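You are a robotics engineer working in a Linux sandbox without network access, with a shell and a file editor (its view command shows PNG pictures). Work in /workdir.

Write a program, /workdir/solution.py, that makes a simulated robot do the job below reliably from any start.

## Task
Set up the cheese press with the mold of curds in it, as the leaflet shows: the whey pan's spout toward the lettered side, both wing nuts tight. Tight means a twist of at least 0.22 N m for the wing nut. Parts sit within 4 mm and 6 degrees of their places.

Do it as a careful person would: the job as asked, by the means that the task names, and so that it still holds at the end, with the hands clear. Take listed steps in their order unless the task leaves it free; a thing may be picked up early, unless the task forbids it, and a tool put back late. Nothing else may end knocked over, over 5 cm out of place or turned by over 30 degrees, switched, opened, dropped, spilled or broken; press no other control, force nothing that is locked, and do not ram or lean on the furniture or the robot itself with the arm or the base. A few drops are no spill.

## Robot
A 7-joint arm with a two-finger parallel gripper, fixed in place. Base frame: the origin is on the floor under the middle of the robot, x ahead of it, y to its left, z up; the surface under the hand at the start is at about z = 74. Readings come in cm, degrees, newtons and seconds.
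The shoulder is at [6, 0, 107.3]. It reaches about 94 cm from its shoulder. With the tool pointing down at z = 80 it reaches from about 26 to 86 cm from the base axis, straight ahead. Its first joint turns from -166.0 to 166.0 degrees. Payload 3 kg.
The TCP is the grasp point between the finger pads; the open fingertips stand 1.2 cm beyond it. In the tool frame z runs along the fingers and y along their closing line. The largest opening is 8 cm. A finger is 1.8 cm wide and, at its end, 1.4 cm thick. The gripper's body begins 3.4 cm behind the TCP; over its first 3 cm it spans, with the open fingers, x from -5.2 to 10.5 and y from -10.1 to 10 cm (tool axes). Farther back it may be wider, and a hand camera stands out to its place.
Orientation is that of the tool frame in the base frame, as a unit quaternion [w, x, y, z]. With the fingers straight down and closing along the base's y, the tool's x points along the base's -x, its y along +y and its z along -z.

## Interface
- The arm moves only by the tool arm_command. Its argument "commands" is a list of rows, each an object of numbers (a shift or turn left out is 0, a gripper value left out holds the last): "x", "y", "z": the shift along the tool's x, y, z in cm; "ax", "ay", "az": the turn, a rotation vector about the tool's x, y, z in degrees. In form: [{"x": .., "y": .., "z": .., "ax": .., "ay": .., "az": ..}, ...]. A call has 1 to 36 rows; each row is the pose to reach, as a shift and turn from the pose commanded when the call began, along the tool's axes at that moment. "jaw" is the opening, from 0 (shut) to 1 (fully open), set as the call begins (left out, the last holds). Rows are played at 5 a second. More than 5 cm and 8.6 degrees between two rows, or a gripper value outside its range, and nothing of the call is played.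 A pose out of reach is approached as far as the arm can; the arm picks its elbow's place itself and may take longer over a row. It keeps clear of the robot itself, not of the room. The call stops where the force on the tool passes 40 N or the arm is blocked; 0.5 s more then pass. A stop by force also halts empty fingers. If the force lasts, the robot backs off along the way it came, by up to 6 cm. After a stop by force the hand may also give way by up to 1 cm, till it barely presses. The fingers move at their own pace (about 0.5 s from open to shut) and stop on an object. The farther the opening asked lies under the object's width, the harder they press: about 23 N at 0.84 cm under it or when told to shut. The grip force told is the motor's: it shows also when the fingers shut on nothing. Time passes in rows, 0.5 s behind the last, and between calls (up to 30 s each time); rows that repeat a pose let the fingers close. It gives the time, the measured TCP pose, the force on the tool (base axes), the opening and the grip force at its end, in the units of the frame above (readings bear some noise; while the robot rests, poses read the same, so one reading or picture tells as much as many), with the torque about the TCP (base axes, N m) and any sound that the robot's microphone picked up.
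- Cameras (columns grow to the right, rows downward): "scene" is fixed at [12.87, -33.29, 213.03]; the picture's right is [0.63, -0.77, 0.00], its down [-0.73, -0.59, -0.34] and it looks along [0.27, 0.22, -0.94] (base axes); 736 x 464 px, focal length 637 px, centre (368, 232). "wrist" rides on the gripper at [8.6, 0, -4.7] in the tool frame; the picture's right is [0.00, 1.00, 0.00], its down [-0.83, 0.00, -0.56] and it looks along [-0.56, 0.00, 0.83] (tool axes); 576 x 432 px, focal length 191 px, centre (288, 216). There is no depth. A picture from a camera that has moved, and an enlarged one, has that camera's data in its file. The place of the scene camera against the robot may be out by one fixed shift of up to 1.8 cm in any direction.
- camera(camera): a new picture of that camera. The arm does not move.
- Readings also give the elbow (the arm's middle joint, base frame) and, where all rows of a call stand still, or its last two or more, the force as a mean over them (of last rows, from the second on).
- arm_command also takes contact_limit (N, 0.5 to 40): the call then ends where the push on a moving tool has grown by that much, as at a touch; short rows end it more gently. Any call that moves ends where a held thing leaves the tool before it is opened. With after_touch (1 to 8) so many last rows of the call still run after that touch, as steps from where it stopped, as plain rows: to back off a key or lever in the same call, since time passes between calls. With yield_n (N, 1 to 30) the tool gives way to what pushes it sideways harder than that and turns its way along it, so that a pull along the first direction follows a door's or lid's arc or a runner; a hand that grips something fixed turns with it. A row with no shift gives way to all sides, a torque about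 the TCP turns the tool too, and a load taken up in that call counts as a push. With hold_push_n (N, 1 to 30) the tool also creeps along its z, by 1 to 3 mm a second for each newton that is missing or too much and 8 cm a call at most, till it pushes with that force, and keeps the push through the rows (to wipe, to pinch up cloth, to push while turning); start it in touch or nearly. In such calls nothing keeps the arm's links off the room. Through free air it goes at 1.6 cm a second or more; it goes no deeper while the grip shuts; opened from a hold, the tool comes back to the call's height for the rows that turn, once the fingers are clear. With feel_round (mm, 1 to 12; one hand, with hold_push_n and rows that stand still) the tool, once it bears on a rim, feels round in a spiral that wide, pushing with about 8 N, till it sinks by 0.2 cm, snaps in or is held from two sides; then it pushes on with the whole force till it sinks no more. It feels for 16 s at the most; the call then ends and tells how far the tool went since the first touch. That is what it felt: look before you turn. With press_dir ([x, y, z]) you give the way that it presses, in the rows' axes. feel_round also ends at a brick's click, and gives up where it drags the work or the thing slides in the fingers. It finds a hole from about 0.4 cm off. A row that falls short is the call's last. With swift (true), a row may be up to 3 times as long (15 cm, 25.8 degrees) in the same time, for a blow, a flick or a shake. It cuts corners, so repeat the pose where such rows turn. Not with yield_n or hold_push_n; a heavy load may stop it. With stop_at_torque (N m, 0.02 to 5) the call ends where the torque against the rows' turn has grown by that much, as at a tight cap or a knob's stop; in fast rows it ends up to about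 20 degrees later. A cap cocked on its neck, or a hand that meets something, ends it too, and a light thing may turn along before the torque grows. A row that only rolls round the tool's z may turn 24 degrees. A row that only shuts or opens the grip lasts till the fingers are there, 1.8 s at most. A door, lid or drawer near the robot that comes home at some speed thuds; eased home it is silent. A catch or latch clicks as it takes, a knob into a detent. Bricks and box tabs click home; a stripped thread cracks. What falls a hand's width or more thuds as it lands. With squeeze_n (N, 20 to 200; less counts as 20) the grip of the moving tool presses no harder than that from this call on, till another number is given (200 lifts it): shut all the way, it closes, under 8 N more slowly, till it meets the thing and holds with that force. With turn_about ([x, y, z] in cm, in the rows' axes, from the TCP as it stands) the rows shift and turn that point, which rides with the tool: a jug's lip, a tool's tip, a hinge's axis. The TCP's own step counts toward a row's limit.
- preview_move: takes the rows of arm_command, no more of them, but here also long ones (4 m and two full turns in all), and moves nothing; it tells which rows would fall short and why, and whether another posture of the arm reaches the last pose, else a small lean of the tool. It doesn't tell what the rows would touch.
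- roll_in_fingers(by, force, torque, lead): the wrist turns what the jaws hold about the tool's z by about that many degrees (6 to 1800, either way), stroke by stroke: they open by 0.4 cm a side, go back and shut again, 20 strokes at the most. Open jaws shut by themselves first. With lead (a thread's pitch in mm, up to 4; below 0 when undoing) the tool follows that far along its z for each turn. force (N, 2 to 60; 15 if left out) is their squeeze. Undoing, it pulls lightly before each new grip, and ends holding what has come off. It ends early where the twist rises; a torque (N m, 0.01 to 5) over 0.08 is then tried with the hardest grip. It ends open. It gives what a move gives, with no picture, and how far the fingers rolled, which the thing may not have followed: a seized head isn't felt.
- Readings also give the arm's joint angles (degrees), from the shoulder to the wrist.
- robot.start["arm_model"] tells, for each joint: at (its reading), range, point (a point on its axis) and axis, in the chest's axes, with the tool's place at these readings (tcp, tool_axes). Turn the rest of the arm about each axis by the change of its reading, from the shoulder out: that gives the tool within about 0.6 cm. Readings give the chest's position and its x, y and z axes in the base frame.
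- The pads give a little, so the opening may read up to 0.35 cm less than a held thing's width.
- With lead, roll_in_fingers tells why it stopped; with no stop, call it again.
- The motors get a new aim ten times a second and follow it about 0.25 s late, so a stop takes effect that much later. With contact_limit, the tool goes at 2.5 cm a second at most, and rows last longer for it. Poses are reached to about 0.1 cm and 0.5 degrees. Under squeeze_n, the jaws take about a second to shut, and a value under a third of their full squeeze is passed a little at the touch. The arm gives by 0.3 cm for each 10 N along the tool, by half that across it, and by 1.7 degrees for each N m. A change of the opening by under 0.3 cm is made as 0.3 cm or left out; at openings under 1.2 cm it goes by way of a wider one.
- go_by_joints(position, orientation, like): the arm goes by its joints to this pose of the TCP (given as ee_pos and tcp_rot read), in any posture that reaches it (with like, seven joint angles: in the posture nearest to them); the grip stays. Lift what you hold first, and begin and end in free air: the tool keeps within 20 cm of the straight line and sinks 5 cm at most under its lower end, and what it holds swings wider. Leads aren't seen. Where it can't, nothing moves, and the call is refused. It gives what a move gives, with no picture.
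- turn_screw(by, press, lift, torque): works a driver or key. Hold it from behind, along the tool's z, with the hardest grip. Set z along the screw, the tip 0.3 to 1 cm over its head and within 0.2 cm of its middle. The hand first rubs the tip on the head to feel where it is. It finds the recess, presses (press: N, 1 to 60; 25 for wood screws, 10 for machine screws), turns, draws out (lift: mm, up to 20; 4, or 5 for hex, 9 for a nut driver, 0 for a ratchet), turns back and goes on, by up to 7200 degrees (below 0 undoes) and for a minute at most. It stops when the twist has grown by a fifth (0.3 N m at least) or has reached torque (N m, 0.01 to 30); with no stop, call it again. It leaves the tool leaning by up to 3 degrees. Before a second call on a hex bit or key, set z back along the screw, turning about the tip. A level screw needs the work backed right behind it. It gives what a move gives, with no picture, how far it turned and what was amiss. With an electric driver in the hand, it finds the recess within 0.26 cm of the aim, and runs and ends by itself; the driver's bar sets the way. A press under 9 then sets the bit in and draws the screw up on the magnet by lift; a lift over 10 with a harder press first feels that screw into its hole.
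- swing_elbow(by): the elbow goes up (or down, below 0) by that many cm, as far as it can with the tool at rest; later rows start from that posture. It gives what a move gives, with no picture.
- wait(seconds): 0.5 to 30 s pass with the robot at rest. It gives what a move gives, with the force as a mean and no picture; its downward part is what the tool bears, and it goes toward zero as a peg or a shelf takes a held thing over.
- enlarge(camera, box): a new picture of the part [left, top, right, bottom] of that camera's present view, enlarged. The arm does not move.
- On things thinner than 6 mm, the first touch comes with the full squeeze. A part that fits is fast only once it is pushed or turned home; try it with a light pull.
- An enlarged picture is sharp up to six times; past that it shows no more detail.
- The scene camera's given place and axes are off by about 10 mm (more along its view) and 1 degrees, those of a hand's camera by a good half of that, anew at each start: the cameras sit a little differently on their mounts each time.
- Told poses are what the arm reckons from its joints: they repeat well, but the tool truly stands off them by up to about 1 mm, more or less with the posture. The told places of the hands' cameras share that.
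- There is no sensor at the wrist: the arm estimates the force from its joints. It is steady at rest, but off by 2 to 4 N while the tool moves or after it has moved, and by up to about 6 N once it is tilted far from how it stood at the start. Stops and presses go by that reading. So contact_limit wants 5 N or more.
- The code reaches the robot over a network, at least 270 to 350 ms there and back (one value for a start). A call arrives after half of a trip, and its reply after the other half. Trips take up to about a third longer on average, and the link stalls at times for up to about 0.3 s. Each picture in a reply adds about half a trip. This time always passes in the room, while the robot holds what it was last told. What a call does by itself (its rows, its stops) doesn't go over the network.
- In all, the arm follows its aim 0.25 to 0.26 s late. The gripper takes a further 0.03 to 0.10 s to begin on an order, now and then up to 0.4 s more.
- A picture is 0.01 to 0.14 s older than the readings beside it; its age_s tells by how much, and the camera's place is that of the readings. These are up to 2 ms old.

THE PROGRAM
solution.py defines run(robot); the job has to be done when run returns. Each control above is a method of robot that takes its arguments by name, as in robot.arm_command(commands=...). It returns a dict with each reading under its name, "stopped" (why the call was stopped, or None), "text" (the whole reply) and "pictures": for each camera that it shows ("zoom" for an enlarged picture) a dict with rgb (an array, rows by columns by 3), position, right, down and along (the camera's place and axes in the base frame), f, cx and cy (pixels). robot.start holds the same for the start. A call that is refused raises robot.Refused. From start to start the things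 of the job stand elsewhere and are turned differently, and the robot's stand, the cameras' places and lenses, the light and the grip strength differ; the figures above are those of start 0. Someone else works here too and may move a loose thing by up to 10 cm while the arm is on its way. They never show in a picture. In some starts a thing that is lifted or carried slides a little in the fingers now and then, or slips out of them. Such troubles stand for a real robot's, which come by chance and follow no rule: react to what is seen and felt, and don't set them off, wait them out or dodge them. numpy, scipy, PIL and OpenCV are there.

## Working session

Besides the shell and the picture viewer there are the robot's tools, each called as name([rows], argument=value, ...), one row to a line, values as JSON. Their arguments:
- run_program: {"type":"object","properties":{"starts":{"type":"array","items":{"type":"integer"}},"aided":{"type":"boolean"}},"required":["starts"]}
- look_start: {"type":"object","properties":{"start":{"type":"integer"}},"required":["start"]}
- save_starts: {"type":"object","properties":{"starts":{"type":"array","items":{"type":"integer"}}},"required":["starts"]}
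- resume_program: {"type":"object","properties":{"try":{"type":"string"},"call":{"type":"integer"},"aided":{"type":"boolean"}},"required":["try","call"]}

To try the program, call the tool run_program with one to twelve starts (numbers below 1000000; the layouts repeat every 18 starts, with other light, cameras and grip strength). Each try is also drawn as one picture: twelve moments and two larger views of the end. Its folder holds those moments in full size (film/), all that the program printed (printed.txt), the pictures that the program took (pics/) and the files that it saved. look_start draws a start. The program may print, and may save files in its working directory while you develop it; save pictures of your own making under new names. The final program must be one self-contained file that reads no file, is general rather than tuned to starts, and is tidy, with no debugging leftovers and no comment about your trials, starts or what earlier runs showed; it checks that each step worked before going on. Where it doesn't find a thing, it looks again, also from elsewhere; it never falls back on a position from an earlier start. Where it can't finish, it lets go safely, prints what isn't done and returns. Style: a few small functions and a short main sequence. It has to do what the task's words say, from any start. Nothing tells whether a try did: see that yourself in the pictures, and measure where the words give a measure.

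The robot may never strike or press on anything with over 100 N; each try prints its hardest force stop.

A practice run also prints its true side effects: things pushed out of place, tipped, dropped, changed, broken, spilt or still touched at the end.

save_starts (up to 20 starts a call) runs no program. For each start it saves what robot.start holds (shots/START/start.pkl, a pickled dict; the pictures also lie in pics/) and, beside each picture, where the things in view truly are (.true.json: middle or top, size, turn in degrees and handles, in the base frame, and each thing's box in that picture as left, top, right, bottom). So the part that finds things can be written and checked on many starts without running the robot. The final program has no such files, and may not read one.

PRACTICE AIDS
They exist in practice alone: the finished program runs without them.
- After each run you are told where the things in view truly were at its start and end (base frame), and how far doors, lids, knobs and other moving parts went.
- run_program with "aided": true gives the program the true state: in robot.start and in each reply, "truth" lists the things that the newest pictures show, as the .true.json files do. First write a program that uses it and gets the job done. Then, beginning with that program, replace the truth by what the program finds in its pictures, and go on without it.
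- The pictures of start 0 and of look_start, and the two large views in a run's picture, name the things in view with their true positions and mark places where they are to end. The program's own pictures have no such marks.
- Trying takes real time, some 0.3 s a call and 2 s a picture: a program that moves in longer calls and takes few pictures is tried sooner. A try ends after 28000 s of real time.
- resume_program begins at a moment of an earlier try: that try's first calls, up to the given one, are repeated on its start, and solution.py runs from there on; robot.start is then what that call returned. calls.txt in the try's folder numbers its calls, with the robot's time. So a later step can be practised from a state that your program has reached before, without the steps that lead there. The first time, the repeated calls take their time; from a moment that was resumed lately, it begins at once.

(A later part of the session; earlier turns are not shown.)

```bash
cd /workdir; cat dev/src/50_arm.py; cat dev/src/10_geometry.py
```

```text
# ---------------------------------------------------------------- the arm


class Trouble(Exception):
    """A step did not work out."""


class Arm:
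    """Moves the tool in the base frame and takes pictures; `at` is where the tool is believed to be."""

    def __init__(self, robot):
        self.robot, self.mount, self.bias = robot, np.eye(4), np.zeros(3)
        self.lens = robot.start['pictures']['wrist']
        self.take(robot.start)

    def take(self, reading, aim=None):
        """Readings are noisy, so the aim counts as reached unless they clearly differ from it."""
        self.reading = reading
        w, x, y, z = reading['tcp_rot']
        self.at = pose(*(reading['ee_pos'] + self.bias))
        self.at[:3, :3] = Rotation.from_quat([x, y, z, w]).as_matrix()
        if aim is not None and not reading['stopped'] and near(self.at, aim, 0.25, 1.2):
            self.at = aim
        return reading['stopped']

    @property
    def width(self):
        return self.reading['grip_width']

    @property
    def holds(self):
        return self.width > 0.12

    @property
    def torque(self):
        return self.reading['moment'][2]

    @property
    def joints(self):
        return np.array(self.reading['joint angles'])

    @property
    def twist(self):
        return polar(self.at, self.joints[6])[3]

    def view(self, picture):
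        view = View(picture, self.mount, self.width)
        self.bias += 0.3 * (view.tool[:3, 3] - self.reading['ee_pos'] - self.bias)
        self.at = view.tool
        return view

    def look(self, points=None, margin=1.0):
        """A picture, enlarged so that it holds the points and a margin (cm) round them."""
        if points is not None:
            size = np.array(self.lens['rgb'].shape[1::-1])
            points = apply(inv(self.at @ CAMERA @ self.mount), points)
            depth = np.maximum(points[:, 2:], 1.0)
            pixels = self.lens['f'] * points[:, :2] / depth + size / 2
            slack = self.lens['f'] * margin / depth
            low, high = np.clip((pixels - slack).min(axis=0), 0, size), np.clip((pixels + slack).max(axis=0), 0, size)
            half = size / 2 * max(1 / 6, ((high - low) / size).max())
            middle = np.clip((low + high) / 2, half, size - half)
            if half[0] < 0.47 * size[0]:
                box = np.r_[middle - half, middle + half].round().tolist()
                return self.view(self.robot.enlarge(camera='wrist', box=box)['pictures']['zoom'])
        return self.view(self.robot.camera(camera='wrist')['pictures']['wrist'])

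    def panorama(self):
        """A picture with three times the detail, put together from enlarged parts of evened brightness."""
        whole = self.robot.camera(camera='wrist')['pictures']['wrist']
        rgb = cv2.resize(whole['rgb'], None, fx=3, fy=3, interpolation=cv2.INTER_CUBIC)
        height, width = whole['rgb'].shape[:2]
        for left, top in itertools.product((0, width, 2 * width), (0, height)):
            box = [left / 3, top / 3, (left + width) / 3, (top + height) / 3]
            part = self.robot.enlarge(camera='wrist', box=box)['pictures']['zoom']['rgb']
            tile = rgb[top:top + height, left:left + width]
            wanted, given = (cv2.blur(image + np.float32(5), (81, 81)) for image in (tile, part))
            tile[:] = np.clip(part * wanted / given, 0, 255)
        return self.view({**whole, 'rgb': rgb, **{key: 3 * whole[key] for key in ('f', 'cx', 'cy')}})

    def play(self, steps, **options):
        rows = [dict(zip(('x', 'y', 'z', 'ax', 'ay', 'az'), map(float, step))) for step in steps]
        try:
            return self.take(self.robot.arm_command(commands=rows, **options), self.at @ pose(*steps[-1]))
        except self.robot.Refused as refusal:
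            raise Trouble(f'a move was refused ({refusal})') from None

    def move(self, goal, speed=14.0, **options):
        """A straight move that starts and ends softly (speed in cm/s). Gives why it stopped, if it did."""
        step = unpose(inv(self.at) @ goal)
        rows = min(int(max(np.linalg.norm(step[:3]) * 5 / speed, np.linalg.norm(step[3:]) / 5)) + 1, 36)
        share = np.arange(1, rows + 1) / rows if 'contact_limit' in options else eased(rows)
        return self.play(np.outer(share, step), **options)

    def go(self, goal, speed=14.0):
        """A move through free air."""
        self.move(goal, speed)
        self.expect(goal)

    def sink(self, goal, touch=12):
        """A slow move down among the things, which ends at any touch."""
        self.move(goal, 2.5, contact_limit=touch)
        self.expect(goal)

    def arc(self, goal, roll, bow):
        """A path round the robot's axis, bowed toward it by some cm, that brings the last joint to about roll."""
        begin, end = polar(self.at, self.joints[6]), polar(goal, roll)
        length = np.abs(end - begin) * [np.radians(max(begin[1], end[1])), 1, 1, 0, 0, 0] + [0, 3 * bow, 0, 0, 0, 0]
        turn = abs(end[0] - begin[0] + end[3] - begin[3]) + np.linalg.norm((end - begin)[4:])
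        shares = eased(int(max(np.linalg.norm(length) / 2.8, turn / 5)) + 2)
        path = begin + np.outer(shares, end - begin)
        path[:, 1] = np.maximum(path[:, 1] - bow * np.sin(np.pi * shares), np.minimum(path[:, 1], 38))
        return [unpolar(values) for values in path]

    def glide(self, path):
        for first in range(0, len(path), 36):
            if self.play([unpose(inv(self.at) @ at) for at in path[first:first + 36]]):
                break
        self.expect(path[-1])

    def roll_to(self, twist):
        turn = self.twist - twist
        goal, rows = self.at @ pose(rz=turn), int(abs(turn) / 20) + 1
        self.play([(0, 0, 0, 0, 0, turn * row / rows) for row in range(1, rows + 1)])
        self.expect(goal)

    def screw(self, angle, pace):
        """Rolls on along a nut's thread, by pace degrees a row. Gives whether the twist ended that early."""
        rows = int(angle / pace) + 1
        for part in np.array_split(np.full(rows, angle / rows), rows // 35 + 1):
            turns = np.cumsum([*part, 0])
            if self.play([(0, 0, PITCH * turn / 360, 0, 0, turn) for turn in turns], stop_at_torque=0.5):
                return True
        return False

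    def expect(self, goal):
        if self.reading['stopped'] or not near(self.at, goal, 1.0, 4.0):
            raise Trouble(f'the arm did not arrive ({self.reading["stopped"] or "out of reach"})')

    def swing(self, goal, joints):
        """A move by the joints, into a given posture, if the robot finds a way."""
        x, y, z, w = Rotation.from_matrix(goal[:3, :3]).as_quat().tolist()
        with contextlib.suppress(self.robot.Refused):
            self.take(self.robot.go_by_joints(position=(goal[:3, 3] - self.bias).tolist(), orientation=[w, x, y, z],
                                              like=joints.tolist()), goal)
            self.expect(goal)

    def fingers(self, opening, **options):
        for _ in range(3):
            self.play(np.zeros((2, 6)), jaw=float(np.clip(opening / 8, 0, 1)), **options)
            if abs(self.width - opening) < 0.4 or self.reading['finger_force'] > 8:
                break


def eased(rows):
    share = np.arange(1, rows + 1) / rows
    return 3 * share ** 2 - 2 * share ** 3


def bearing(at):
    """A pose's azimuth and distance from the first joint's axis."""
    out = at[:2, 3] - SHOULDER
    return heading(out), np.linalg.norm(out)


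def polar(at, roll):
    """A tool pose as azimuth, radius, height, twist (the one nearest to the last joint's roll) and lean."""
    azimuth, radius = bearing(at)
    lean = Rotation.align_vectors(-at[:3, 2], [0, 0, 1])[0]
    twist = wrap(heading(lean.inv().apply(at[:3, 0])) - azimuth - 180 + roll) - roll
    return np.r_[azimuth, radius, at[2, 3], twist, apply(pose(rz=-azimuth), lean.as_rotvec(degrees=True))[:2]]


def unpolar(values):
    azimuth, radius, z, twist, rx, ry = values
    return pose(*SHOULDER, rz=azimuth) @ pose(radius, 0, z, rx, ry) @ tool_pose(0, 0, 0, 180 + twist)


def balls(xs, ys, zs, radius, margin):
    """Rows of (x, y, z, radius, wanted margin) that line a box."""
    axes = [np.linspace(min(v) + radius, max(v) - radius, int(np.ceil((np.ptp(v) - 2 * radius) / (1.4 * radius))) + 1)
            for v in (xs, ys, zs)]
    return [(*p, radius, margin) for p in itertools.product(*axes) if any(v in (a[0], a[-1]) for v, a in zip(p, axes))]


@functools.cache
def hand_balls(opening):
    """The hand, its camera and its fingers as balls."""
    rows = (balls((-2.1, 2.1), (-10.1, 10.1), (-10.5, -3.4), 1.2, 1.0)
            + balls((-5.2, -2.4), (-1.6, 1.6), (-8.6, -4.7), 0.8, 1.0)
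            + balls((-3, 3), (-9.5, 9.5), (-14.5, -10.5), 1.8, 1.2)
            + [(3 * np.cos(a), 3 * np.sin(a), z, 1.5, 1.2) for a in np.arange(12) * np.pi / 6 for z in (-11.8, -14)]
            + [(9.0, y, -6.7, 1.65, 1.0) for y in (-0.4, 0.4)]
            + [(x, 0, 0.4 * x - 10.7, 0.9, 1.0) for x in (3, 4.2, 5.4, 6.6)])
    for s in (-1, 1):
        inner = opening / 2
        rows += balls((-0.9, 0.9), (s * inner, s * (inner + 1.4)), (-0.5, 1.2), 0.45, 0.2)
        rows += [(x, s * (inner + y), z, 0.7, 0.4) for x in (-0.3, 0.3)
                 for y, z in ((1.5, -1.2), (2.1, -2.1), (2.1, -3))]
    return np.array(rows)


class Chain:
    """The arm's kinematics, worked out for many postures at once."""

    def __init__(self, start):
        model = start['arm_model']
        self.zero, self.limits = np.array(model['at']), np.array(model['range'])
        self.points, self.axes = np.array(model['point']) + start['chest position'], unit(np.array(model['axis']))
        self.tool = pose(*np.add(model['tcp'], start['chest position']))
        self.tool[:3, :3] = Rotation.from_matrix(np.array(model['tool_axes']).T).as_matrix()
        wrist, ahead, left = self.points[5], self.axes[4], self.axes[5]
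        forearm = [(0, 0, 5), (0, 4.5, 5), (0, 8.5, 5), (5, 9, 4), (10, 9, 4), (14, 8, 4.2),
                   (18, 5, 5.5), (23, 1, 6), (30, 0, 6)]
        head = [apply(self.tool, (0, 0, z)) for z in (-17, -21, -25)]
        self.balls = ([(4, wrist - back * ahead + side * left, r) for back, side, r in forearm]
                      + [(5, p, 4.8) for p in head + [(head[1] + wrist) / 2]])

    def links(self, joints):
        """For each posture and joint, how the link behind that joint has moved from the model's posture."""
        moves = np.tile(np.eye(4), (len(joints), 7, 1, 1))
        turns = Rotation.from_rotvec(((joints - self.zero)[..., None] * self.axes).reshape(-1, 3), degrees=True)
        moves[..., :3, :3] = turns.as_matrix().reshape(-1, 7, 3, 3)
        moves[..., :3, 3] = self.points - np.einsum('nkij,kj->nki', moves[..., :3, :3], self.points)
        for k in range(1, 7):
            moves[:, k] = moves[:, k - 1] @ moves[:, k]
        return moves

    def follow(self, goals, joints, rounds=6, weights=np.ones(7)):
        """Joint angles for tool poses, reached from the given ones by least motion, and their margins to the limits."""
        for _ in range(rounds):
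            moves = self.links(joints)
            axes = np.einsum('nkij,kj->nki', moves[..., :3, :3], self.axes)
            points = np.einsum('nkij,kj->nki', moves[..., :3, :3], self.points) + moves[..., :3, 3]
            tools = moves[:, 6] @ self.tool
            turn = Rotation.from_matrix(goals[:, :3, :3] @ tools[:, :3, :3].transpose(0, 2, 1)).as_rotvec()
            error = np.c_[goals[:, :3, 3] - tools[:, :3, 3], 30 * turn]
            slopes = np.dstack([np.cross(axes, tools[:, None, :3, 3] - points), 30 * axes]) * weights[:, None]
            damped = slopes.transpose(0, 2, 1) @ slopes + 0.5 * np.eye(6)
            step = np.degrees(slopes @ np.linalg.solve(damped, error[..., None]))[..., 0]
            joints = joints + step / np.maximum(1, np.abs(step).max(axis=1, keepdims=True) / 20)
            joints[:, 3] = np.maximum(joints[:, 3], 34)
        margins = np.minimum(joints - self.limits[:, 0], self.limits[:, 1] - joints) / [1, 1, 1, 0.4, 1, 1, 1]
        return joints, np.where(np.linalg.norm(error, axis=1) < 0.3, margins.min(axis=1), -1)

    def solve(self, goals, swivels):
        """The same for given angles of the third joint, which swings the elbow aside."""
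        azimuth = heading((goals[:, :2, 3] - SHOULDER).T)
        joints = np.tile([0.0, 10, 0, 110, 0, 60, 0], (len(goals), 1))
        joints[:, 0], joints[:, 2] = azimuth - swivels, swivels
        joints[:, 6] = azimuth - heading(goals[:, :2, 0].T) + 180
        joints = self.follow(goals, joints, 12, np.arange(7) != 2)[0]
        joints[:, 6] = wrap(joints[:, 6] - self.limits[6].mean()) + self.limits[6].mean()
        return self.follow(goals, joints, 3, np.arange(7) != 2)

    def room(self, joints, obstacles):
        """The forearm's and wrist's distance from the obstacles, in wanted margins."""
        moves = self.links(joints)
        gaps = [obstacles.query(moves[:, k, :3, :3] @ p + moves[:, k, :3, 3], distance_upper_bound=12)[0] - r
                for k, p, r in self.balls]
        return np.min(gaps, axis=0) / 2.0


def hand_room(tools, opening, obstacles):
    """The hand's distance from the obstacles and the table, in wanted margins, at these poses and over them."""
    rows = hand_balls(opening)
    centres = rows[:, :3] @ tools[:, :3, :3].transpose(0, 2, 1) + tools[:, None, :3, 3]
    gaps = np.min([obstacles.query(centres + [0, 0, up], distance_upper_bound=4)[0] for up in (0, 3, 7)], axis=0)
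    return ((np.minimum(gaps, centres[..., 2] - TABLE) - rows[:, 3]) / rows[:, 4]).min(axis=1)


@dataclass
class Stance:
    at: np.ndarray
    swivel: float = 0.0
    cost: float = 0.0


PARKING = 6.0  # what it costs, against an awkward stance, to set a part down and take it anew


@dataclass
class Plan:
    cost: float
    thing: Thing
    grip: Grip = None
    pick: Stance = None
    put: Stance = None


def best_stance(chain, tools, grip, obstacles):
    """Of several tool poses the one that the arm comes down to with most room; its cost is infinite if none will do."""
    tools = np.array(tools)
    hand = np.min([hand_room(np.array([grip.drawn(at, share) @ at for at in tools]), grip.opening, obstacles)
                   for share in (0, 1)], axis=0)
    picks, swivels = np.array(list(itertools.product(np.argsort(-hand, kind='stable'), (0, -25, 25, -45, 45)))).T
    usable = hand[picks] >= min(0.3, hand.max())
    tools, hand, swivels = tools[picks[usable]], hand[picks[usable]], swivels[usable]
    joints, margin, room = None, np.inf, np.inf
    for up, back in (1, 0), (0.65, 0), (0.4, 0), (0.2, 0), (0, 0), (0, 1), (0.2, 1), (0.4, 1):
        if back and not grip.pull:
            break
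        goals = np.array([raised(grip.drawn(at, back) @ at, up * max(TABLE + 27 - at[2, 3], 0)) for at in tools])
        joints, spare = chain.solve(goals, swivels) if joints is None else chain.follow(goals, joints)
        margin, room = np.minimum(margin, spare), np.minimum(room, chain.room(joints, obstacles))
    cramped = 3 * np.maximum(1.6 - hand, 0) ** 2 + 3 * np.maximum(1.6 - room, 0) ** 2
    strained = np.maximum(1 - margin / 25, 0) ** 2 + np.maximum(1 - (joints[:, 3] - 34) / 20, 0) ** 2
    costs = cramped + strained + np.abs(swivels) / 80 + np.abs(joints[:, 6] + 20) / 400
    costs[(np.minimum(hand, room) < 0.3) | (margin < 5)] = np.inf
    k = costs.argmin()
    return Stance(tools[k], swivels[k], costs[k])
"""Sets up the cheese press as its leaflet shows and tightens both wing nuts.

The press and its parts are found by fitting their shapes to the pictures of the hand's camera. Each part is taken
with the grip that leaves the arm most room, seen again in the fingers, let down by touch and seen in its place.
A step that does not work out is repeated from what the camera then shows.
"""
import collections
import contextlib
import functools
import itertools
from dataclasses import dataclass, replace

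import cv2
import numpy as np
from scipy.optimize import least_squares
from scipy.spatial import ConvexHull, cKDTree
from scipy.spatial.transform import Rotation

# ---------------------------------------------------------------- poses (4 x 4, cm, degrees)


def pose(x=0.0, y=0.0, z=0.0, rx=0.0, ry=0.0, rz=0.0):
    """A shift and a rotation vector as a pose."""
    t = np.eye(4)
    t[:3, :3] = Rotation.from_rotvec([rx, ry, rz], degrees=True).as_matrix()
    t[:3, 3] = x, y, z
    return t


def unpose(t):
    return np.r_[t[:3, 3], Rotation.from_matrix(t[:3, :3]).as_rotvec(degrees=True)]


def inv(t):
    return np.linalg.inv(t)


def apply(t, points):
    return np.asarray(points, float) @ t[:3, :3].T + t[:3, 3]


def unit(v):
    return v / (np.linalg.norm(v, axis=-1, keepdims=True) + 1e-12)


def heading(v):
    return np.degrees(np.arctan2(v[1], v[0]))


def wrap(angle, period=360):
    return (angle + period / 2) % period - period / 2


def near(a, b, shift, turn):
    step = unpose(inv(a) @ b)
    return np.linalg.norm(step[:3]) < shift and np.linalg.norm(step[3:]) < turn


def apart(a, b):
    return np.linalg.norm(a[:2, 3] - b[:2, 3])


def raised(at, by):
    return pose(z=by) @ at


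# ---------------------------------------------------------------- shapes


def hull(points):
    """Vertices and outward triangles of a convex solid."""
    points = np.array(points, float)
    solid = ConvexHull(points)
    faces = solid.simplices.copy()
    a, b, c = points[faces].transpose(1, 0, 2)
    flipped = np.sum(np.cross(b - a, c - a) * solid.equations[:, :3], axis=1) < 0
    faces[flipped] = faces[flipped, ::-1]
    return points, faces


def block(xs, ys, zs, chamfer=0.0):
    corners = np.array(list(itertools.product(xs, ys, zs)), float)
    inward = chamfer * np.sign(corners.mean(axis=0) - corners)
    return hull(np.vstack([corners + inward * keep for keep in 1 - np.eye(3)]) if chamfer else corners)


def lathe(profile, sides=40, x=0.0):
    """A (radius, z) profile, outside going up, turned round the z axis; four sides make it square."""
    turn = (np.arange(sides) + 0.5) * 2 * np.pi / sides
    grow = 2 ** 0.5 if sides == 4 else 1
    points = [(x + grow * r * np.cos(a), grow * r * np.sin(a), z) for r, z in profile for a in turn]
    faces = []
    for ring, k in itertools.product(range(0, len(points) - sides, sides), range(sides)):
        a, b = ring + k, ring + (k + 1) % sides
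        faces += [(a, b, b + sides), (a, b + sides, a + sides)]
    return np.array(points), np.array(faces)


class Shape:
    """A triangle mesh that knows which of its edges can show in a picture."""

    def __init__(self, *pieces):
        starts = np.cumsum([0] + [len(points) for points, _ in pieces])
        self.points = np.vstack([points for points, _ in pieces])
        faces = np.vstack([faces + start for (_, faces), start in zip(pieces, starts)])
        a, b, c = self.points[faces].transpose(1, 0, 2)
        normals = np.cross(b - a, c - a)
        real = np.linalg.norm(normals, axis=1) > 1e-9
        self.faces, normals = faces[real], unit(normals[real])
        sides = {}
        for face, normal in zip(self.faces, normals):
            for edge in itertools.combinations(sorted(face), 2):
                sides.setdefault(edge, []).append(normal)
        sides = {edge: n for edge, n in sides.items() if len(n) == 2 and n[0] @ n[1] < 0.9999}
        self.edges, self.normals = np.array(list(sides)), np.array(list(sides.values()))
        self.sharp = np.sum(self.normals[:, 0] * self.normals[:, 1], axis=1) < 0.5
        self.low, self.high = self.points.min(axis=0), self.points.max(axis=0)

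    def cloud(self):
        """Points on the surface, about 0.6 cm apart."""
        corners = self.points[self.faces]
        areas = np.linalg.norm(np.cross(corners[:, 1] - corners[:, 0], corners[:, 2] - corners[:, 0]), axis=1)
        random = np.random.default_rng(0)
        picks = random.choice(len(areas), int(8 * areas.sum()), p=areas / areas.sum())
        points = np.einsum('nk,nkj->nj', random.dirichlet([1, 1, 1], len(picks)), corners[picks])
        return points[np.unique(np.round(points / 0.6), axis=0, return_index=True)[1]]

    def outline(self, eye):
        """The end points' indices of the contours and creases that face an eye."""
        facing = np.einsum('eij,ej->ei', self.normals, eye - self.points[self.edges[:, 0]]) > 0
        return self.edges[(facing[:, 0] != facing[:, 1]) | (self.sharp & facing.all(axis=1))]

    def hides(self, eye, points):
        """Which of the points the shape hides from an eye."""
        a, b, c = (self.points[self.faces] - eye).transpose(1, 0, 2)
        volume = np.sum(a * np.cross(b, c), axis=1)
        a, b, c, volume = (v[volume < 0] for v in (a, b, c, volume))
        rays = points - eye
        rays = rays - 0.08 * unit(rays)
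        u, v, w = (rays @ np.cross(p, q).T for p, q in ((a, b), (b, c), (c, a)))
        return ((u <= 0) & (v <= 0) & (w <= 0) & (u + v + w < volume)).any(axis=1)
```

```bash
cd /workdir; cat dev/src/30_vision.py dev/src/40_find.py; cat dev/replay.py dev/mont.py dev/off.py
```

```text
# ---------------------------------------------------------------- fitting shapes to pictures

CAMERA = pose(8.58, 0, -4.7, ry=-34.2) @ pose(rz=90)
LEVEL = np.array([1.0, 1.0, 0, 0, 0, 1.0])


class View:
    """A picture of the hand's camera; `at` is the camera's pose once its mount's error is taken out."""

    def __init__(self, picture, mount, opening):
        self.rgb, self.f = picture['rgb'], picture['f']
        self.centre = np.array([picture['cx'], picture['cy']]) - 0.5
        self.size = np.array(self.rgb.shape[1::-1])
        self.told = pose(*picture['position'])
        axes = np.array([picture['right'], picture['down'], picture['along']]).T
        self.told[:3, :3] = Rotation.from_matrix(axes).as_matrix()
        self.at, self.tool = self.told @ mount, self.told @ inv(CAMERA)
        self.hand = hand_shape(round(opening, 1))

    def project(self, points):
        return self.f * points[..., :2] / np.maximum(points[..., 2:], 0.1) + self.centre

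    def pixels(self, points):
        return self.project(apply(inv(self.at), points))

    def shows(self, pixels, border=3):
        return ((pixels > border) & (pixels < self.size - 1 - border)).all(axis=-1)

    def scale(self, point):
        """Pixels per cm at a point."""
        return self.f / max(apply(inv(self.at), point)[2], 3)

    def edges(self, shape, at, others=(), count=400):
        """Points along the shape's visible edges, and the edges' directions, in the shape's frame."""
        eye, to_camera = self.at[:3, 3], inv(self.at) @ at
        ends = shape.points[shape.outline(apply(inv(at), eye))]
        lengths = np.linalg.norm(ends[:, 1] - ends[:, 0], axis=1)
        marks = (np.arange(3 * count) + 0.5) * lengths.sum() / (3 * count)
        k = np.searchsorted(np.cumsum(lengths), marks)
        along = unit(ends[k, 1] - ends[k, 0])
        points = ends[k, 1] - along * (np.cumsum(lengths)[k] - marks)[:, None]
        seen = self.shows(self.project(apply(to_camera, points)))
        points, along = points[seen], along[seen]
        pixels = self.project(apply(to_camera, points))
        apart = np.unique(np.round(pixels / 2), axis=0, return_index=True)[1]
        apart = np.sort(apart)[::max(1, round(len(apart) / count))]
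        points, along = points[apart], along[apart]
        for cover, cover_at in [(shape, at), (self.hand, self.tool), *others]:
            seen = ~cover.hides(apply(inv(cover_at), eye), apply(inv(cover_at) @ at, points))
            points, along = points[seen], along[seen]
        return points, along

    def lines(self, points, along, at):
        """The pixels of edge points and the edges' normals there."""
        pixels = self.pixels(apply(at, points))
        return pixels, unit(self.pixels(apply(at, points + 0.02 * along)) - pixels)[:, ::-1] * [1, -1]

    def patch(self, pixels, margin):
        """The smoothed part of the picture round some pixels, and the pixel of its corner."""
        corners = pixels.min(axis=0) - margin - 6, pixels.max(axis=0) + margin + 6
        low, high = np.clip(corners, 0, self.size - 1).astype(int)
        part = self.rgb[low[1]:high[1] + 1, low[0]:high[0] + 1]
        return cv2.GaussianBlur(np.sqrt(part + np.float32(10)), (0, 0), 0.8), low

    def nearest_edges(self, pixels, normals, reach):
        """How far along each normal the picture has an edge, and how strong that is (0 to 1)."""
        steps = np.arange(-reach - 1.5, reach + 1.6, 0.5)
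        image, corner = self.patch(pixels, reach + 3)
        line = pixels[:, None] - corner + steps[:, None] * normals[:, None]
        aside = (normals[:, ::-1] * [1.5, -1.5])[:, None]
        profile = sum(sample(image, line + k * aside, cv2.INTER_CUBIC) for k in (-1, 0, 1)) / 3
        slope = np.linalg.norm(profile[:, 2:] - profile[:, :-2], axis=2)
        left, middle, right, steps = slope[:, :-2], slope[:, 1:-1], slope[:, 2:], steps[2:-2]
        peaks = np.where((middle >= left) & (middle >= right), middle, 0)
        best = np.arange(len(pixels)), (peaks * np.exp(-(steps / reach) ** 2)).argmax(axis=1)
        bend = np.minimum(left[best] - 2 * middle[best] + right[best], -1e-6)
        offsets = steps[best[1]] + np.clip(0.25 * (left[best] - right[best]) / bend, -0.25, 0.25)
        return offsets, np.clip((peaks[best] - 0.15) / 0.45, 0, 1)


def edge_field(image, blur):
    """The edges' directions as doubled angles, so that both signs of contrast count alike."""
    field, power = np.zeros((*image.shape[:2], 2), np.float32), 0.1
    for channel in range(3):
        gx, gy = (cv2.Sobel(image[..., channel], cv2.CV_32F, *order, scale=1 / 8) for order in ((1, 0), (0, 1)))
        field[..., 0] += gx * gx - gy * gy
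        field[..., 1] += 2 * gx * gy
        power += gx * gx + gy * gy
    field *= (max(blur, 1.5) / power)[..., None]
    return cv2.GaussianBlur(field, (0, 0), blur, dst=field)


def sample(image, pixels, method=cv2.INTER_LINEAR):
    return cv2.remap(image, pixels.astype(np.float32), None, method, borderMode=cv2.BORDER_REPLICATE)


def search(shape, at, views, ranges, step, others=(), pivot=None):
    """The best pose on a grid of shifts (cm) and turns (degrees) in the pivot's frame."""
    pivot = at if pivot is None else pivot
    arm = np.linalg.norm(apply(inv(pivot) @ at, shape.cloud)[:, :2], axis=1).max()
    steps = [step] * 3 + [np.degrees(step / arm)] * 3
    axes = [np.linspace(-r, r, 2 * int(np.ceil(r / s)) + 1) for r, s in zip(ranges, steps)]
    grid = np.array(list(itertools.product(*axes)))
    turns, scores = Rotation.from_rotvec(grid[:, 3:], degrees=True).as_matrix(), np.zeros(len(grid))

    def pixels(view, points, chunk):
        moved = apply(inv(pivot) @ at, points) @ turns[chunk].transpose(0, 2, 1) + grid[chunk, None, :3]
        return view.pixels(apply(pivot, moved))

    for view in views:
        points, along = view.edges(shape, at, others, 160)
        if len(points) < 10:
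            continue
        blur = max(0.8, 0.55 * step * view.scale(at[:3, 3]))
        box = list(itertools.product(*zip(points.min(axis=0), points.max(axis=0))))
        image, corner = view.patch(pixels(view, box, slice(None)).reshape(-1, 2), 3 * blur)
        field = edge_field(image, blur)
        for chunk in np.array_split(np.arange(len(grid)), len(grid) // 500 + 1):
            first = pixels(view, points, chunk)
            tx, ty = np.moveaxis(unit(pixels(view, points + 0.05 * along, chunk) - first), -1, 0)
            found = sample(field, first - corner) * view.shows(first)[..., None]
            scores[chunk] += np.mean(found[..., 0] * (ty * ty - tx * tx) - found[..., 1] * 2 * tx * ty, axis=1)
    return pivot @ pose(*grid[scores.argmax()]) @ inv(pivot) @ at


def fit(shape, at, views, spread=LEVEL, reach=0.3, others=(), pivot=None, mount=None):
    """Pulls the shape's edges onto the pictures' edges. Gives its pose and the share of edges found.

    spread tells how far the pose may be off, in the pivot's frame. With mount, the camera's mount
    error is fitted along with it, and that matrix and the views are updated.
    """
    pivot = at if pivot is None else pivot
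    spread = np.r_[spread, np.repeat([1.5, 1.0], 3) * (mount is not None)]
    free, x, start = spread > 0, np.zeros(12), np.eye(4) if mount is None else mount.copy()

    def arrange(values):
        x[free] = values
        if mount is not None:
            mount[:] = start @ pose(*x[6:])
            for view in views:
                view.at = view.told @ mount
        return pivot @ pose(*x[:6]) @ inv(pivot) @ at

    def misfit(values):
        now, errors = arrange(values), [values / spread[free]]
        for view, points, pixels, normals, weight, span in matches:
            error = 3 * np.sum((view.pixels(apply(now, points)) - pixels) * normals, axis=1) / span
            errors.append(np.sign(error) * np.sqrt(weight * np.log1p(error ** 2)))
        return np.concatenate(errors)

    for share in (1, 0.7, 0.45, 0.3, 0.2, 0.1):
        now, matches, found = arrange(x[free]), [], []
        for view in views:
            points, along = view.edges(shape, now, others)
            if len(points) < 10:
                continue
            scale = view.scale(apply(now, points.mean(axis=0)))
            span = max(2.0, max(share * reach, 0.07) * scale)
            pixels, normals = view.lines(points, along, now)
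            offsets, strength = view.nearest_edges(pixels, normals, span)
            targets = pixels + offsets[:, None] * normals
            matches.append((view, points, targets, normals, strength * 60 / len(points), span))
            found.append(strength * (np.abs(offsets) < max(1.0, 0.045 * scale)))
        if not matches:
            return at, 0.0
        solved = least_squares(misfit, x[free], method='lm', x_scale=spread[free], max_nfev=5 * (free.sum() + 1))
        now = arrange(solved.x)
    return now, float(np.concatenate(found).mean())


def locate(kind, at, views, shift, turn=0.0, others=()):
    """The pose of a level thing that lies within shift (cm) and turn (degrees) of a guess."""
    turn, step = turn * bool(kind.period), max(shift / 7, 0.1)
    at = search(kind.shape, at, views, [shift, shift, 0, 0, 0, turn], step, others)
    if step > 0.15:
        ranges = [2 * step, 2 * step, 0, 0, 0, min(turn, 20 * step)]
        at = search(kind.shape, at, views, ranges, max(step / 3, 0.1), others)
    at, quality = fit(kind.shape, at, views, [1, 1, 0, 0, 0, 5 * bool(kind.period)], 0.15, others)
    return at, quality / kind.clear


def tilt(kind, at, views, others):
    """The same for a thing that may be tilted, from its best level pose."""
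    turn = bool(kind.period)
    at = search(kind.shape, at, views, [1.5, 1.5, 0.5, 24, 24, 0], 0.5, others)
    at = search(kind.shape, at, views, [0.5, 0.5, 0.5, 4, 4, 4 * turn], 0.25, others)
    at, quality = fit(kind.shape, at, views, [1, 1, 1, 5, 5, 5 * turn], 0.3, others)
    return at, quality / kind.clear


# ---------------------------------------------------------------- finding things on the table

CELL = 0.4
CHART = np.dstack(np.meshgrid(np.arange(-30, 115, CELL), np.arange(-80, 110, CELL)))
AWAY = np.linalg.norm(CHART - SHOULDER, axis=2)


def paint(mask, pixels, faces):
    for corners in (16 * pixels[faces].clip(-5000, 5000)).astype(np.int32):
        cv2.fillConvexPoly(mask, corners, 1, shift=4)
    return mask


def silhouette(view, shape, at):
    return paint(np.zeros(view.rgb.shape[:2], np.uint8), view.pixels(apply(at, shape.points)), shape.faces)


def widened(mask, cells):
    return cv2.distanceTransform(np.uint8(mask == 0), cv2.DIST_L2, 5) <= cells


def chart_pixels(view, level):
    return view.pixels(np.dstack([CHART, np.full(AWAY.shape, TABLE + level)]))


def tints(view):
    """The picture's colours, at half its size, against the table's, which is the commonest one near the hand."""
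    logs = np.log(cv2.pyrDown(view.rgb) + np.float32(8)) @ np.float32([[1 / 3, 1, 0], [1 / 3, -1, -1], [1 / 3, 0, 1]])
    pixels = chart_pixels(view, 0)
    nearby = view.shows(pixels) & (AWAY > 35) & (AWAY < 80) & (np.linalg.norm(CHART - view.tool[:2, 3], axis=2) < 50)
    found = sample(logs, pixels / 2)[nearby][::20]
    tree = cKDTree(found[:, 1:])
    commonest = found[tree.query_ball_point(found[:, 1:], 0.02, return_length=True).argmax(), 1:]
    return logs - np.median(found[tree.query_ball_point(commonest, 0.03)], axis=0)


def likeness(colours, tint):
    """How much (0 to 1) the colours are like a tint, or like its blend with the table's."""
    size = np.hypot(*tint[1:])
    share = colours[..., 1:] @ tint[1:] / size ** 2
    aside = np.linalg.norm(colours[..., 1:] - share[..., None] * tint[1:], axis=-1)
    return (np.clip(np.minimum(2 * share - 0.5, 4.5 - 2 * share), 0, 1)
            * np.exp(-(aside / (0.02 + 0.3 * size)) ** 2 - ((colours[..., 0] - tint[0]) / 0.7) ** 4))


def bareness(colours):
    return np.clip(2 - np.linalg.norm(colours[..., 1:], axis=-1) / 0.03, 0, 1) * (np.abs(colours[..., 0] + 0.1) < 0.55)


def main_patch(mask):
    """The convex hull of a mask's largest patch, less its thin runners."""
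    outlines = cv2.findContours(np.uint8(mask), cv2.RETR_EXTERNAL, cv2.CHAIN_APPROX_SIMPLE)[0]
    patch = cv2.fillPoly(np.zeros(mask.shape, np.uint8), sorted(outlines, key=cv2.contourArea)[-1:], 1)
    core = cv2.findNonZero(np.uint8(~widened(patch == 0, 6 / CELL)))
    return mask if core is None else widened(cv2.fillConvexPoly(0 * patch, cv2.convexHull(core), 1), 6.8 / CELL)


def repeats(found, things):
    return sum(t.kind is found.kind and near(t.at, found.at, 1.5, 60 if t.kind.period else np.inf) for t in things)


class Survey:
    """What wide pictures show of the table, apart from the hand and the things that are known."""

    def __init__(self, views, known, top=None):
        self.views, self.known, self.tints = views, [], [tints(view) for view in views]
        self.covers = [silhouette(view, view.hand, view.tool) for view in views]
        self.top = main_patch(cv2.blur(self.chart(bareness, 0), (9, 9)) > 0.7) if top is None else top
        for thing in known:
            self.explain(thing)

    def explain(self, thing):
        self.known.append((thing.kind.shape, thing.at))
        for view, cover in zip(self.views, self.covers):
            cover |= cv2.dilate(silhouette(view, thing.kind.shape, thing.at), np.ones((7, 7)))

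    def mean(self, measure, pixels, unseen=0.0, axis=()):
        """A measure of the colours at each picture's pixels, as a mean over the pictures that show them."""
        total, count = 0.01 * unseen, 0.01
        for view, tint, cover, where in zip(self.views, self.tints, self.covers, pixels):
            shown = view.shows(where) * (sample(cover, where) == 0)
            total, count = total + np.sum(measure(sample(tint, where / 2)) * shown, axis), count + np.sum(shown, axis)
        return np.float32(total / count)

    def chart(self, measure, level, unseen=0.0):
        return self.mean(measure, [chart_pixels(view, level) for view in self.views], unseen)

    def guesses(self, kind):
        """Poses at which a footprint is filled with the kind's colour and has bare table round it."""
        alike = self.chart(lambda colours: likeness(colours, kind.tint), kind.level)
        bare = self.chart(bareness, kind.level, 0.8)
        inland = ~widened(~self.top, (2 + kind.level) / CELL) & (AWAY < 102)
        half, gap = int((np.abs(kind.shape.points[:, :2]).max() * 1.2 + kind.level + 3) / CELL), 0.5 + 0.7 * kind.level
        found, best = [], []
        for turn in kind.turns(5 if half > 30 else 20):
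            corners = apply(pose(rz=turn), kind.shape.points)[:, :2] / CELL + half
            inside = paint(np.zeros((2 * half + 1,) * 2, np.uint8), corners, kind.shape.faces)
            ring = widened(inside, (gap + 1.5) / CELL) & ~widened(inside, gap / CELL)
            score = cv2.filter2D(alike, -1, inside / inside.sum()) * cv2.filter2D(bare, -1, ring / ring.sum()) * inland
            peaks = (score == cv2.dilate(score, np.ones((9, 9)))) & (score > 0.12)
            found += [(value, pose(*place, TABLE, rz=turn)) for value, place in zip(score[peaks], CHART[peaks])]
        found.sort(key=lambda guess: -guess[0])
        same_turn = 45 if half > 30 and kind.period == 360 else np.inf
        for value, at in found[:200]:
            if value > 0.4 * found[0][0] and not any(near(at, other, 3.5, same_turn) for _, other in best):
                best.append((value, at))
        return best[:8]

    def colour_share(self, kind, at):
        cloud = kind.shape.cloud[::len(kind.shape.cloud) // 300 + 1]
        pixels = [view.pixels(apply(at, cloud)) - 1e4 * kind.shape.hides(apply(inv(at), view.at[:3, 3]), cloud)[:, None]
                  for view in self.views]
        return self.mean(lambda colours: likeness(colours, kind.tint), [p[None] for p in pixels], axis=None)

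    def judge(self, kind, at, least):
        """The thing that fits best near a guess, and how sure that is (0 to 1)."""
        shift = 6.0 if kind is LEAFLET else 1.0 + 0.4 * kind.level
        turn = 7 if kind.shape.high[0] > 5 and not kind.upright else 30
        at, quality = locate(kind, at, self.views, shift, turn, self.known)
        return quality * self.colour_share(kind, at) * (quality > least), Thing(kind, at)

    def find(self, kind, least=0.45, fallen=(), refuted=()):
        """The surest thing of a kind that is not yet known, or None. Finds that a close look refuted count less."""
        best, thing = 0.12, None
        for value, at in self.guesses(kind):
            if value ** 0.5 > best:
                lying = [(other, at @ pose(rz=turn)) for other in fallen for turn in other.turns(45)]
                for start in [(kind, at)] + lying:
                    score, found = self.judge(*start, least)
                    score *= value ** 0.5 / 2 ** repeats(found, refuted)
                    if score > best:
                        best, thing = score, found
        if thing:
            self.explain(thing)
        return thing

    def find_askew(self, kind, things, place, height=2.2):
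        """The surest thing of a kind that rests on other things, up to some height over a place, or None."""
        others = [(t.kind.shape, t.at) for t in things]

        def rated(at, quality):
            shown, whole = (sum(len(view.edges(kind.shape, at, covers)[0]) for view in self.views)
                            for covers in (others, ()))
            score = quality * self.colour_share(kind, at) * shown / max(whole, 1)
            return 0.0 if repeats(Thing(kind, at), things) else score, at

        starts = itertools.product((0, -3.4, 3.4), (0, -3.4, 3.4), (0, height / 2, height))
        found = [rated(*locate(kind, place @ pose(*start), self.views, 1.8, 90, others)) for start in starts]
        found += [rated(*tilt(kind, at, self.views, others)) for _, at in sorted(found, key=lambda f: -f[0])[:4]]
        score, at = max(found, key=lambda f: f[0])
        NOTE(' ASKEW', score, at[:3, 3], 'tilt', np.degrees(np.arccos(min(at[2, 2], 1))))
        return Thing(kind, at) if score > 0.25 else None

    def clutter(self):
        """Where something of some size that is no part of the job stands on the table."""
        foreign = np.uint8((self.chart(bareness, 0, 1) < 0.3) & self.top & (AWAY > 55))
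        return widened(cv2.erode(foreign, np.ones((9, 9))), 6 / CELL)

    def scenery(self):
        """Points on the clutter, and on walls along the table's far edges."""
        rim = cv2.findContours(np.uint8(self.top), cv2.RETR_EXTERNAL, cv2.CHAIN_APPROX_NONE)[0][0][::4, 0]
        rim = CHART[rim[:, 1], rim[:, 0]]
        along = np.roll(rim, 2, axis=0) - np.roll(rim, -2, axis=0)
        walls = rim[rim[:, 0] * along[:, 1] > rim[:, 1] * along[:, 0]]
        clutter = CHART[::4, ::4][self.clutter()[::4, ::4]]
        return np.vstack([np.c_[places, np.full(len(places), TABLE + z)] for places, top in ((walls, 70), (clutter, 12))
                          for z in np.arange(0, top, 1.6)])
"""replay.py run checkpoint last_picture : feeds a try's pictures to that try's program; moves are taken as reached."""
import sys, os, glob, json, pickle, re
run_name, cp, last = sys.argv[1], sys.argv[2], int(sys.argv[3])
src = open(f'/workdir/runs/{run_name}/solution.py').read() if len(sys.argv) < 5 else ''.join(open(f).read() for f in sorted(glob.glob('/workdir/dev/src/*.py')))
os.makedirs('/tmp/replay', exist_ok=True); os.chdir('/tmp/replay'); os.system('rm -f /tmp/replay/*')
exec(src.split('# ====')[0] + open('/workdir/dev/hook.py').read())
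class Stop(BaseException): pass
class Fake:
    class Refused(Exception): pass
    def __init__(self):
        fs = sorted(glob.glob(f'/workdir/runs/{run_name}/pics/*.png'), key=lambda x: int(os.path.basename(x).split('_')[0]))
        self.files = [f for f in fs if '/000_' not in f]
        first = self.load([f for f in fs if '000_wrist' in f][0])
        model = pickle.load(open(cp, 'rb'))['start']
        self.chain, self.w, self.at = Chain(model), 8.0, View(first, np.eye(4), 8).tool
        self.j = np.array(model['arm_model']['at'], float)
        self.start = {**self.read(), **model, 'pictures': {'wrist': first}}
    def load(self, f):
        p = json.load(open(f[:-4] + '.json')); p['rgb'] = cv2.imread(f)[..., ::-1].copy(); return p
    def read(self):
        x, y, z, w = Rotation.from_matrix(self.at[:3, :3]).as_quat()
        return dict(ee_pos=list(self.at[:3, 3]), tcp_rot=[w, x, y, z], stopped=None, grip_width=self.w, finger_force=30, moment=[0, 0, 0], contact_force=[0, 0, 0],
                    clock=0, text='', **{'joint angles': list(self.j)})
    def picture(self):
        f = self.files.pop(0); n = int(os.path.basename(f).split('_')[0])
        if n > last: raise Stop
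        p = self.load(f); tool = View(p, np.eye(4), 8).tool
        NOTE('  picture', n, 'tool off the aim by', unpose(inv(self.at) @ tool)); self.at = tool
        return dict(pictures={'wrist': p, 'zoom': dict(p)})
    def camera(self, camera): return self.picture()
    def enlarge(self, camera, box): return self.picture()
    def arm_command(self, commands, jaw=None, **k):
        begin = self.at
        for c in commands:
            self.at = begin @ pose(*c.values()); self.j = self.chain.follow(self.at[None], self.j[None], 3)[0][0]
        if jaw is not None: self.w = 8 * jaw or DEV['want']
        return self.read()
    def go_by_joints(self, position, orientation, like):
        self.j = np.array(like); self.at = pose(*position); self.at[:3, :3] = Rotation.from_quat(np.roll(orientation, -1)).as_matrix(); return self.read()
_grasp = Job.grasp
def grasp(self, plan): DEV['want'] = plan.grip.width; _grasp(self, plan)
Job.grasp = grasp
_inspect = Job.inspect
def inspect(self): _inspect(self); NOTE('  hold', unpose(inv(self.hold)))
Job.inspect = inspect
main = _run
try: run(Fake())
except Stop: pass
"""mont.py run n1 n2 ... : the run's pictures with these numbers, side by side."""
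import sys, glob, cv2, numpy as np, os
run, ims = sys.argv[1], []
for n in sys.argv[2:]:
    f = [x for x in glob.glob(f'/workdir/runs/{run}/pics/*.png') if int(os.path.basename(x).split('_')[0]) == int(n)][0]
    im = cv2.resize(cv2.imread(f), (480, 360), interpolation=cv2.INTER_AREA)
    cv2.putText(im, str(n), (5, 20), 0, 0.7, (0, 255, 255), 2); ims.append(im)
while len(ims) % 3: ims.append(0 * ims[0])
cv2.imwrite('/workdir/dev/a.png', np.vstack([np.hstack(ims[i:i + 3]) for i in range(0, len(ims), 3)]))
"""Offline access to the sources."""
import glob, pickle, json, os, sys
exec(''.join(open(f).read() for f in sorted(glob.glob('/workdir/dev/src/*.py'))))
def NOTE(*a): pass
np.set_printoptions(precision=2, suppress=True, linewidth=200)
NAMES = {'cheese press': PRESS, 'whey pan': PAN, 'cheese mold': MOLD, 'follower disc': FOLLOWER, 'pusher block': PUSHER,
         'pressure bar': PRESSURE_BAR, 'press spring': SPRING, 'top bar': TOP_BAR, 'wing nut': NUT}
KINDS = {k.name: k for k in NAMES.values()}
def true_pose(t):
    at = pose(*t['centre'][:2], t['foot_top_z'][0], rz=t['yaw'])
    return at @ pose(0, {'cheese press': -0.25, 'whey pan': 1.65}.get(t['name'], 0))
def load_job(path):
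    s = pickle.load(open(path, 'rb'))
    job = Job.__new__(Job)
    job.chain = Chain(s['start']); job.scenery = s['scenery']; job.held = None; job.hold = s['hold']
    job.things = [Thing(KINDS[n], at, seated) for n, at, seated in s['things']]
    job.press = next(t for t in job.things if t.kind is PRESS)
    return job, s
def picture(run, n):
    """The n-th picture (from 1) that the program took."""
    f = [x for x in sorted(glob.glob(f'/workdir/runs/{run}*/pics/*.png')) if '/000_' not in x][n - 1]
    p = json.load(open(f[:-4] + '.json')); p['rgb'] = cv2.imread(f)[..., ::-1].copy()
    return p
def fits(run):
    out = []
    with open(glob.glob(f'/workdir/runs/{run}*/fits.pkl')[0], 'rb') as f:
        while True:
            try: out.append(pickle.load(f))
            except EOFError: return out
def overlay(view, items, colour=(0, 255, 0)):
    im = np.ascontiguousarray(view.rgb[..., ::-1]).copy()
    for shape, at, others in items:
        pts, _ = view.edges(shape, at, others, 250)
        for u, v in view.pixels(apply(at, pts)):
            cv2.circle(im, (int(u * 16), int(v * 16)), 12, colour, -1, cv2.LINE_AA, 4)
    return im
def survey(path):
    data, truth = pickle.load(open(path, 'rb'))
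    uniq = []
    for t in truth:
        if not any(u['name'] == t['name'] and np.linalg.norm(np.subtract(u['centre'], t['centre'])) < 1 for u in uniq): uniq.append(t)
    return [View(p, np.eye(4), 8.0) for p in data], uniq
KINDS['leaflet'] = LEAFLET
KINDS.update({k.name + str(n): k for n, k in enumerate(FALLEN)})
def saved(path):
    """A survey saved by the hook: views, known things, truth."""
    s = pickle.load(open(path, 'rb')); views = []
    for v in s['views']:
        p = dict(rgb=cv2.imdecode(v['jpg'], 1), f=v['f'], cx=v['centre'][0] + .5, cy=v['centre'][1] + .5, position=v['told'][:3, 3],
                 right=v['told'][:3, 0], down=v['told'][:3, 1], along=v['told'][:3, 2])
        views.append(View(p, inv(v['told']) @ v['at'], s['width']))
    return views, [Thing(KINDS[n], at) for n, at in s['known']], s['truth']
def load_job(path):
    s = pickle.load(open(path, 'rb'))
    job = Job.__new__(Job)
    job.chain = Chain(s['start']); job.scenery = s['scenery'].astype(float); job.held = None; job.hold = s['hold']
    job.top = np.unpackbits(s['top'])[:AWAY.size].reshape(AWAY.shape) > 0
    job.things = [Thing(KINDS[n], at, seated) for n, at, seated in s['things']]
    job.press = next(t for t in job.things if t.kind is PRESS); job.tried = collections.Counter(); job.last_seen = {}; job.refuted = []
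    return job, s
def plot_job(job, path, extra=()):
    im = np.dstack([job.top * 80] * 3).astype(np.uint8); im = cv2.resize(im, None, fx=2, fy=2)
    for pts, c in [(job.scenery, (0, 0, 255))] + [(apply(t.at, t.kind.shape.cloud), (0, 255, 0)) for t in job.things] + [(p, (255, 255, 0)) for p in extra]:
        ij = ((pts[:, :2] - CHART[0, 0]) / CELL * 2).astype(int); ij = ij[(ij >= 0).all(1) & (ij < im.shape[1::-1]).all(1)]; im[ij[:, 1], ij[:, 0]] = c
    cv2.imwrite(path, im[::-1])
def picture(run, n):
    fs = sorted((x for x in glob.glob(f'/workdir/runs/{run}*/pics/*.png') if '/000_' not in x), key=lambda x: int(os.path.basename(x).split('_')[0]))
    f = fs[n - 1]
    p = json.load(open(f[:-4] + '.json')); p['rgb'] = cv2.imread(f)[..., ::-1].copy()
    return p
def crops(items, path='/workdir/dev/a.png', half=3.5, size=280, cols=2):
    ims = []
    for run, n, shape in items:
        f = [f for f in fits(run) if f['n'] == n][0]
        v = View(picture(run, n), f['mount'], f['width'])
        mid = apply(f['at'], shape.points.mean(0)); c = v.pixels(mid); s = int(v.scale(mid) * half)
        cut = lambda im: cv2.resize(cv2.getRectSubPix(np.ascontiguousarray(im), (2 * s, 2 * s), (float(c[0]), float(c[1]))), (size, size), interpolation=cv2.INTER_CUBIC)
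        ims.append(np.hstack([cut(v.rgb[..., ::-1]), cut(overlay(v, [(shape, f['at'], ())]))]))
    while len(ims) % cols: ims.append(0 * ims[0])
    cv2.imwrite(path, np.vstack([np.hstack(ims[i:i + cols]) for i in range(0, len(ims), cols)]))
def numbered(run, n):
    f = [x for x in glob.glob(f'/workdir/runs/{run}/pics/*.png') if int(os.path.basename(x).split('_')[0]) == n][0]
    p = json.load(open(f[:-4] + '.json')); p['rgb'] = cv2.imread(f)[..., ::-1].copy()
    return p
```

```bash
cd /workdir; ls runs/058_start145 | head -30; cat runs/058_start145/printed.txt; grep -n -i "stop\|force" runs/058_start145/calls.txt | head -30; head -5 runs/058_start145/calls.txt; ls runs/061_start145 | head -40
```

```text
calls.txt
film
film.png
pics
printed.txt
solution.py
Again: the mold is not in the fingers as it was.
Again: the mold is not where it was.
The press is set up and both wing nuts are tight.
1 3.7 s arm_command
2 5.8 s go_by_joints
3 6.1 s camera
4 6.6 s enlarge
5 7.1 s enlarge
calls.txt
cp_find_parts0.pkl
cp_put1.pkl
cp_put2.pkl
cp_put3.pkl
cp_put4.pkl
cp_put5.pkl
cp_put6.pkl
cp_put7.pkl
cp_put8.pkl
cp_run_down10.pkl
cp_run_down9.pkl
cp_start_nut10.pkl
cp_start_nut9.pkl
film
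film.png
fits.pkl
log.txt
ov038_009_other.jpg
ov038_010_other.jpg
ov038_011_other.jpg
pics
printed.txt
solution.py
sv1.pkl
sv2.pkl
sv3.pkl
truth_end.pkl
```

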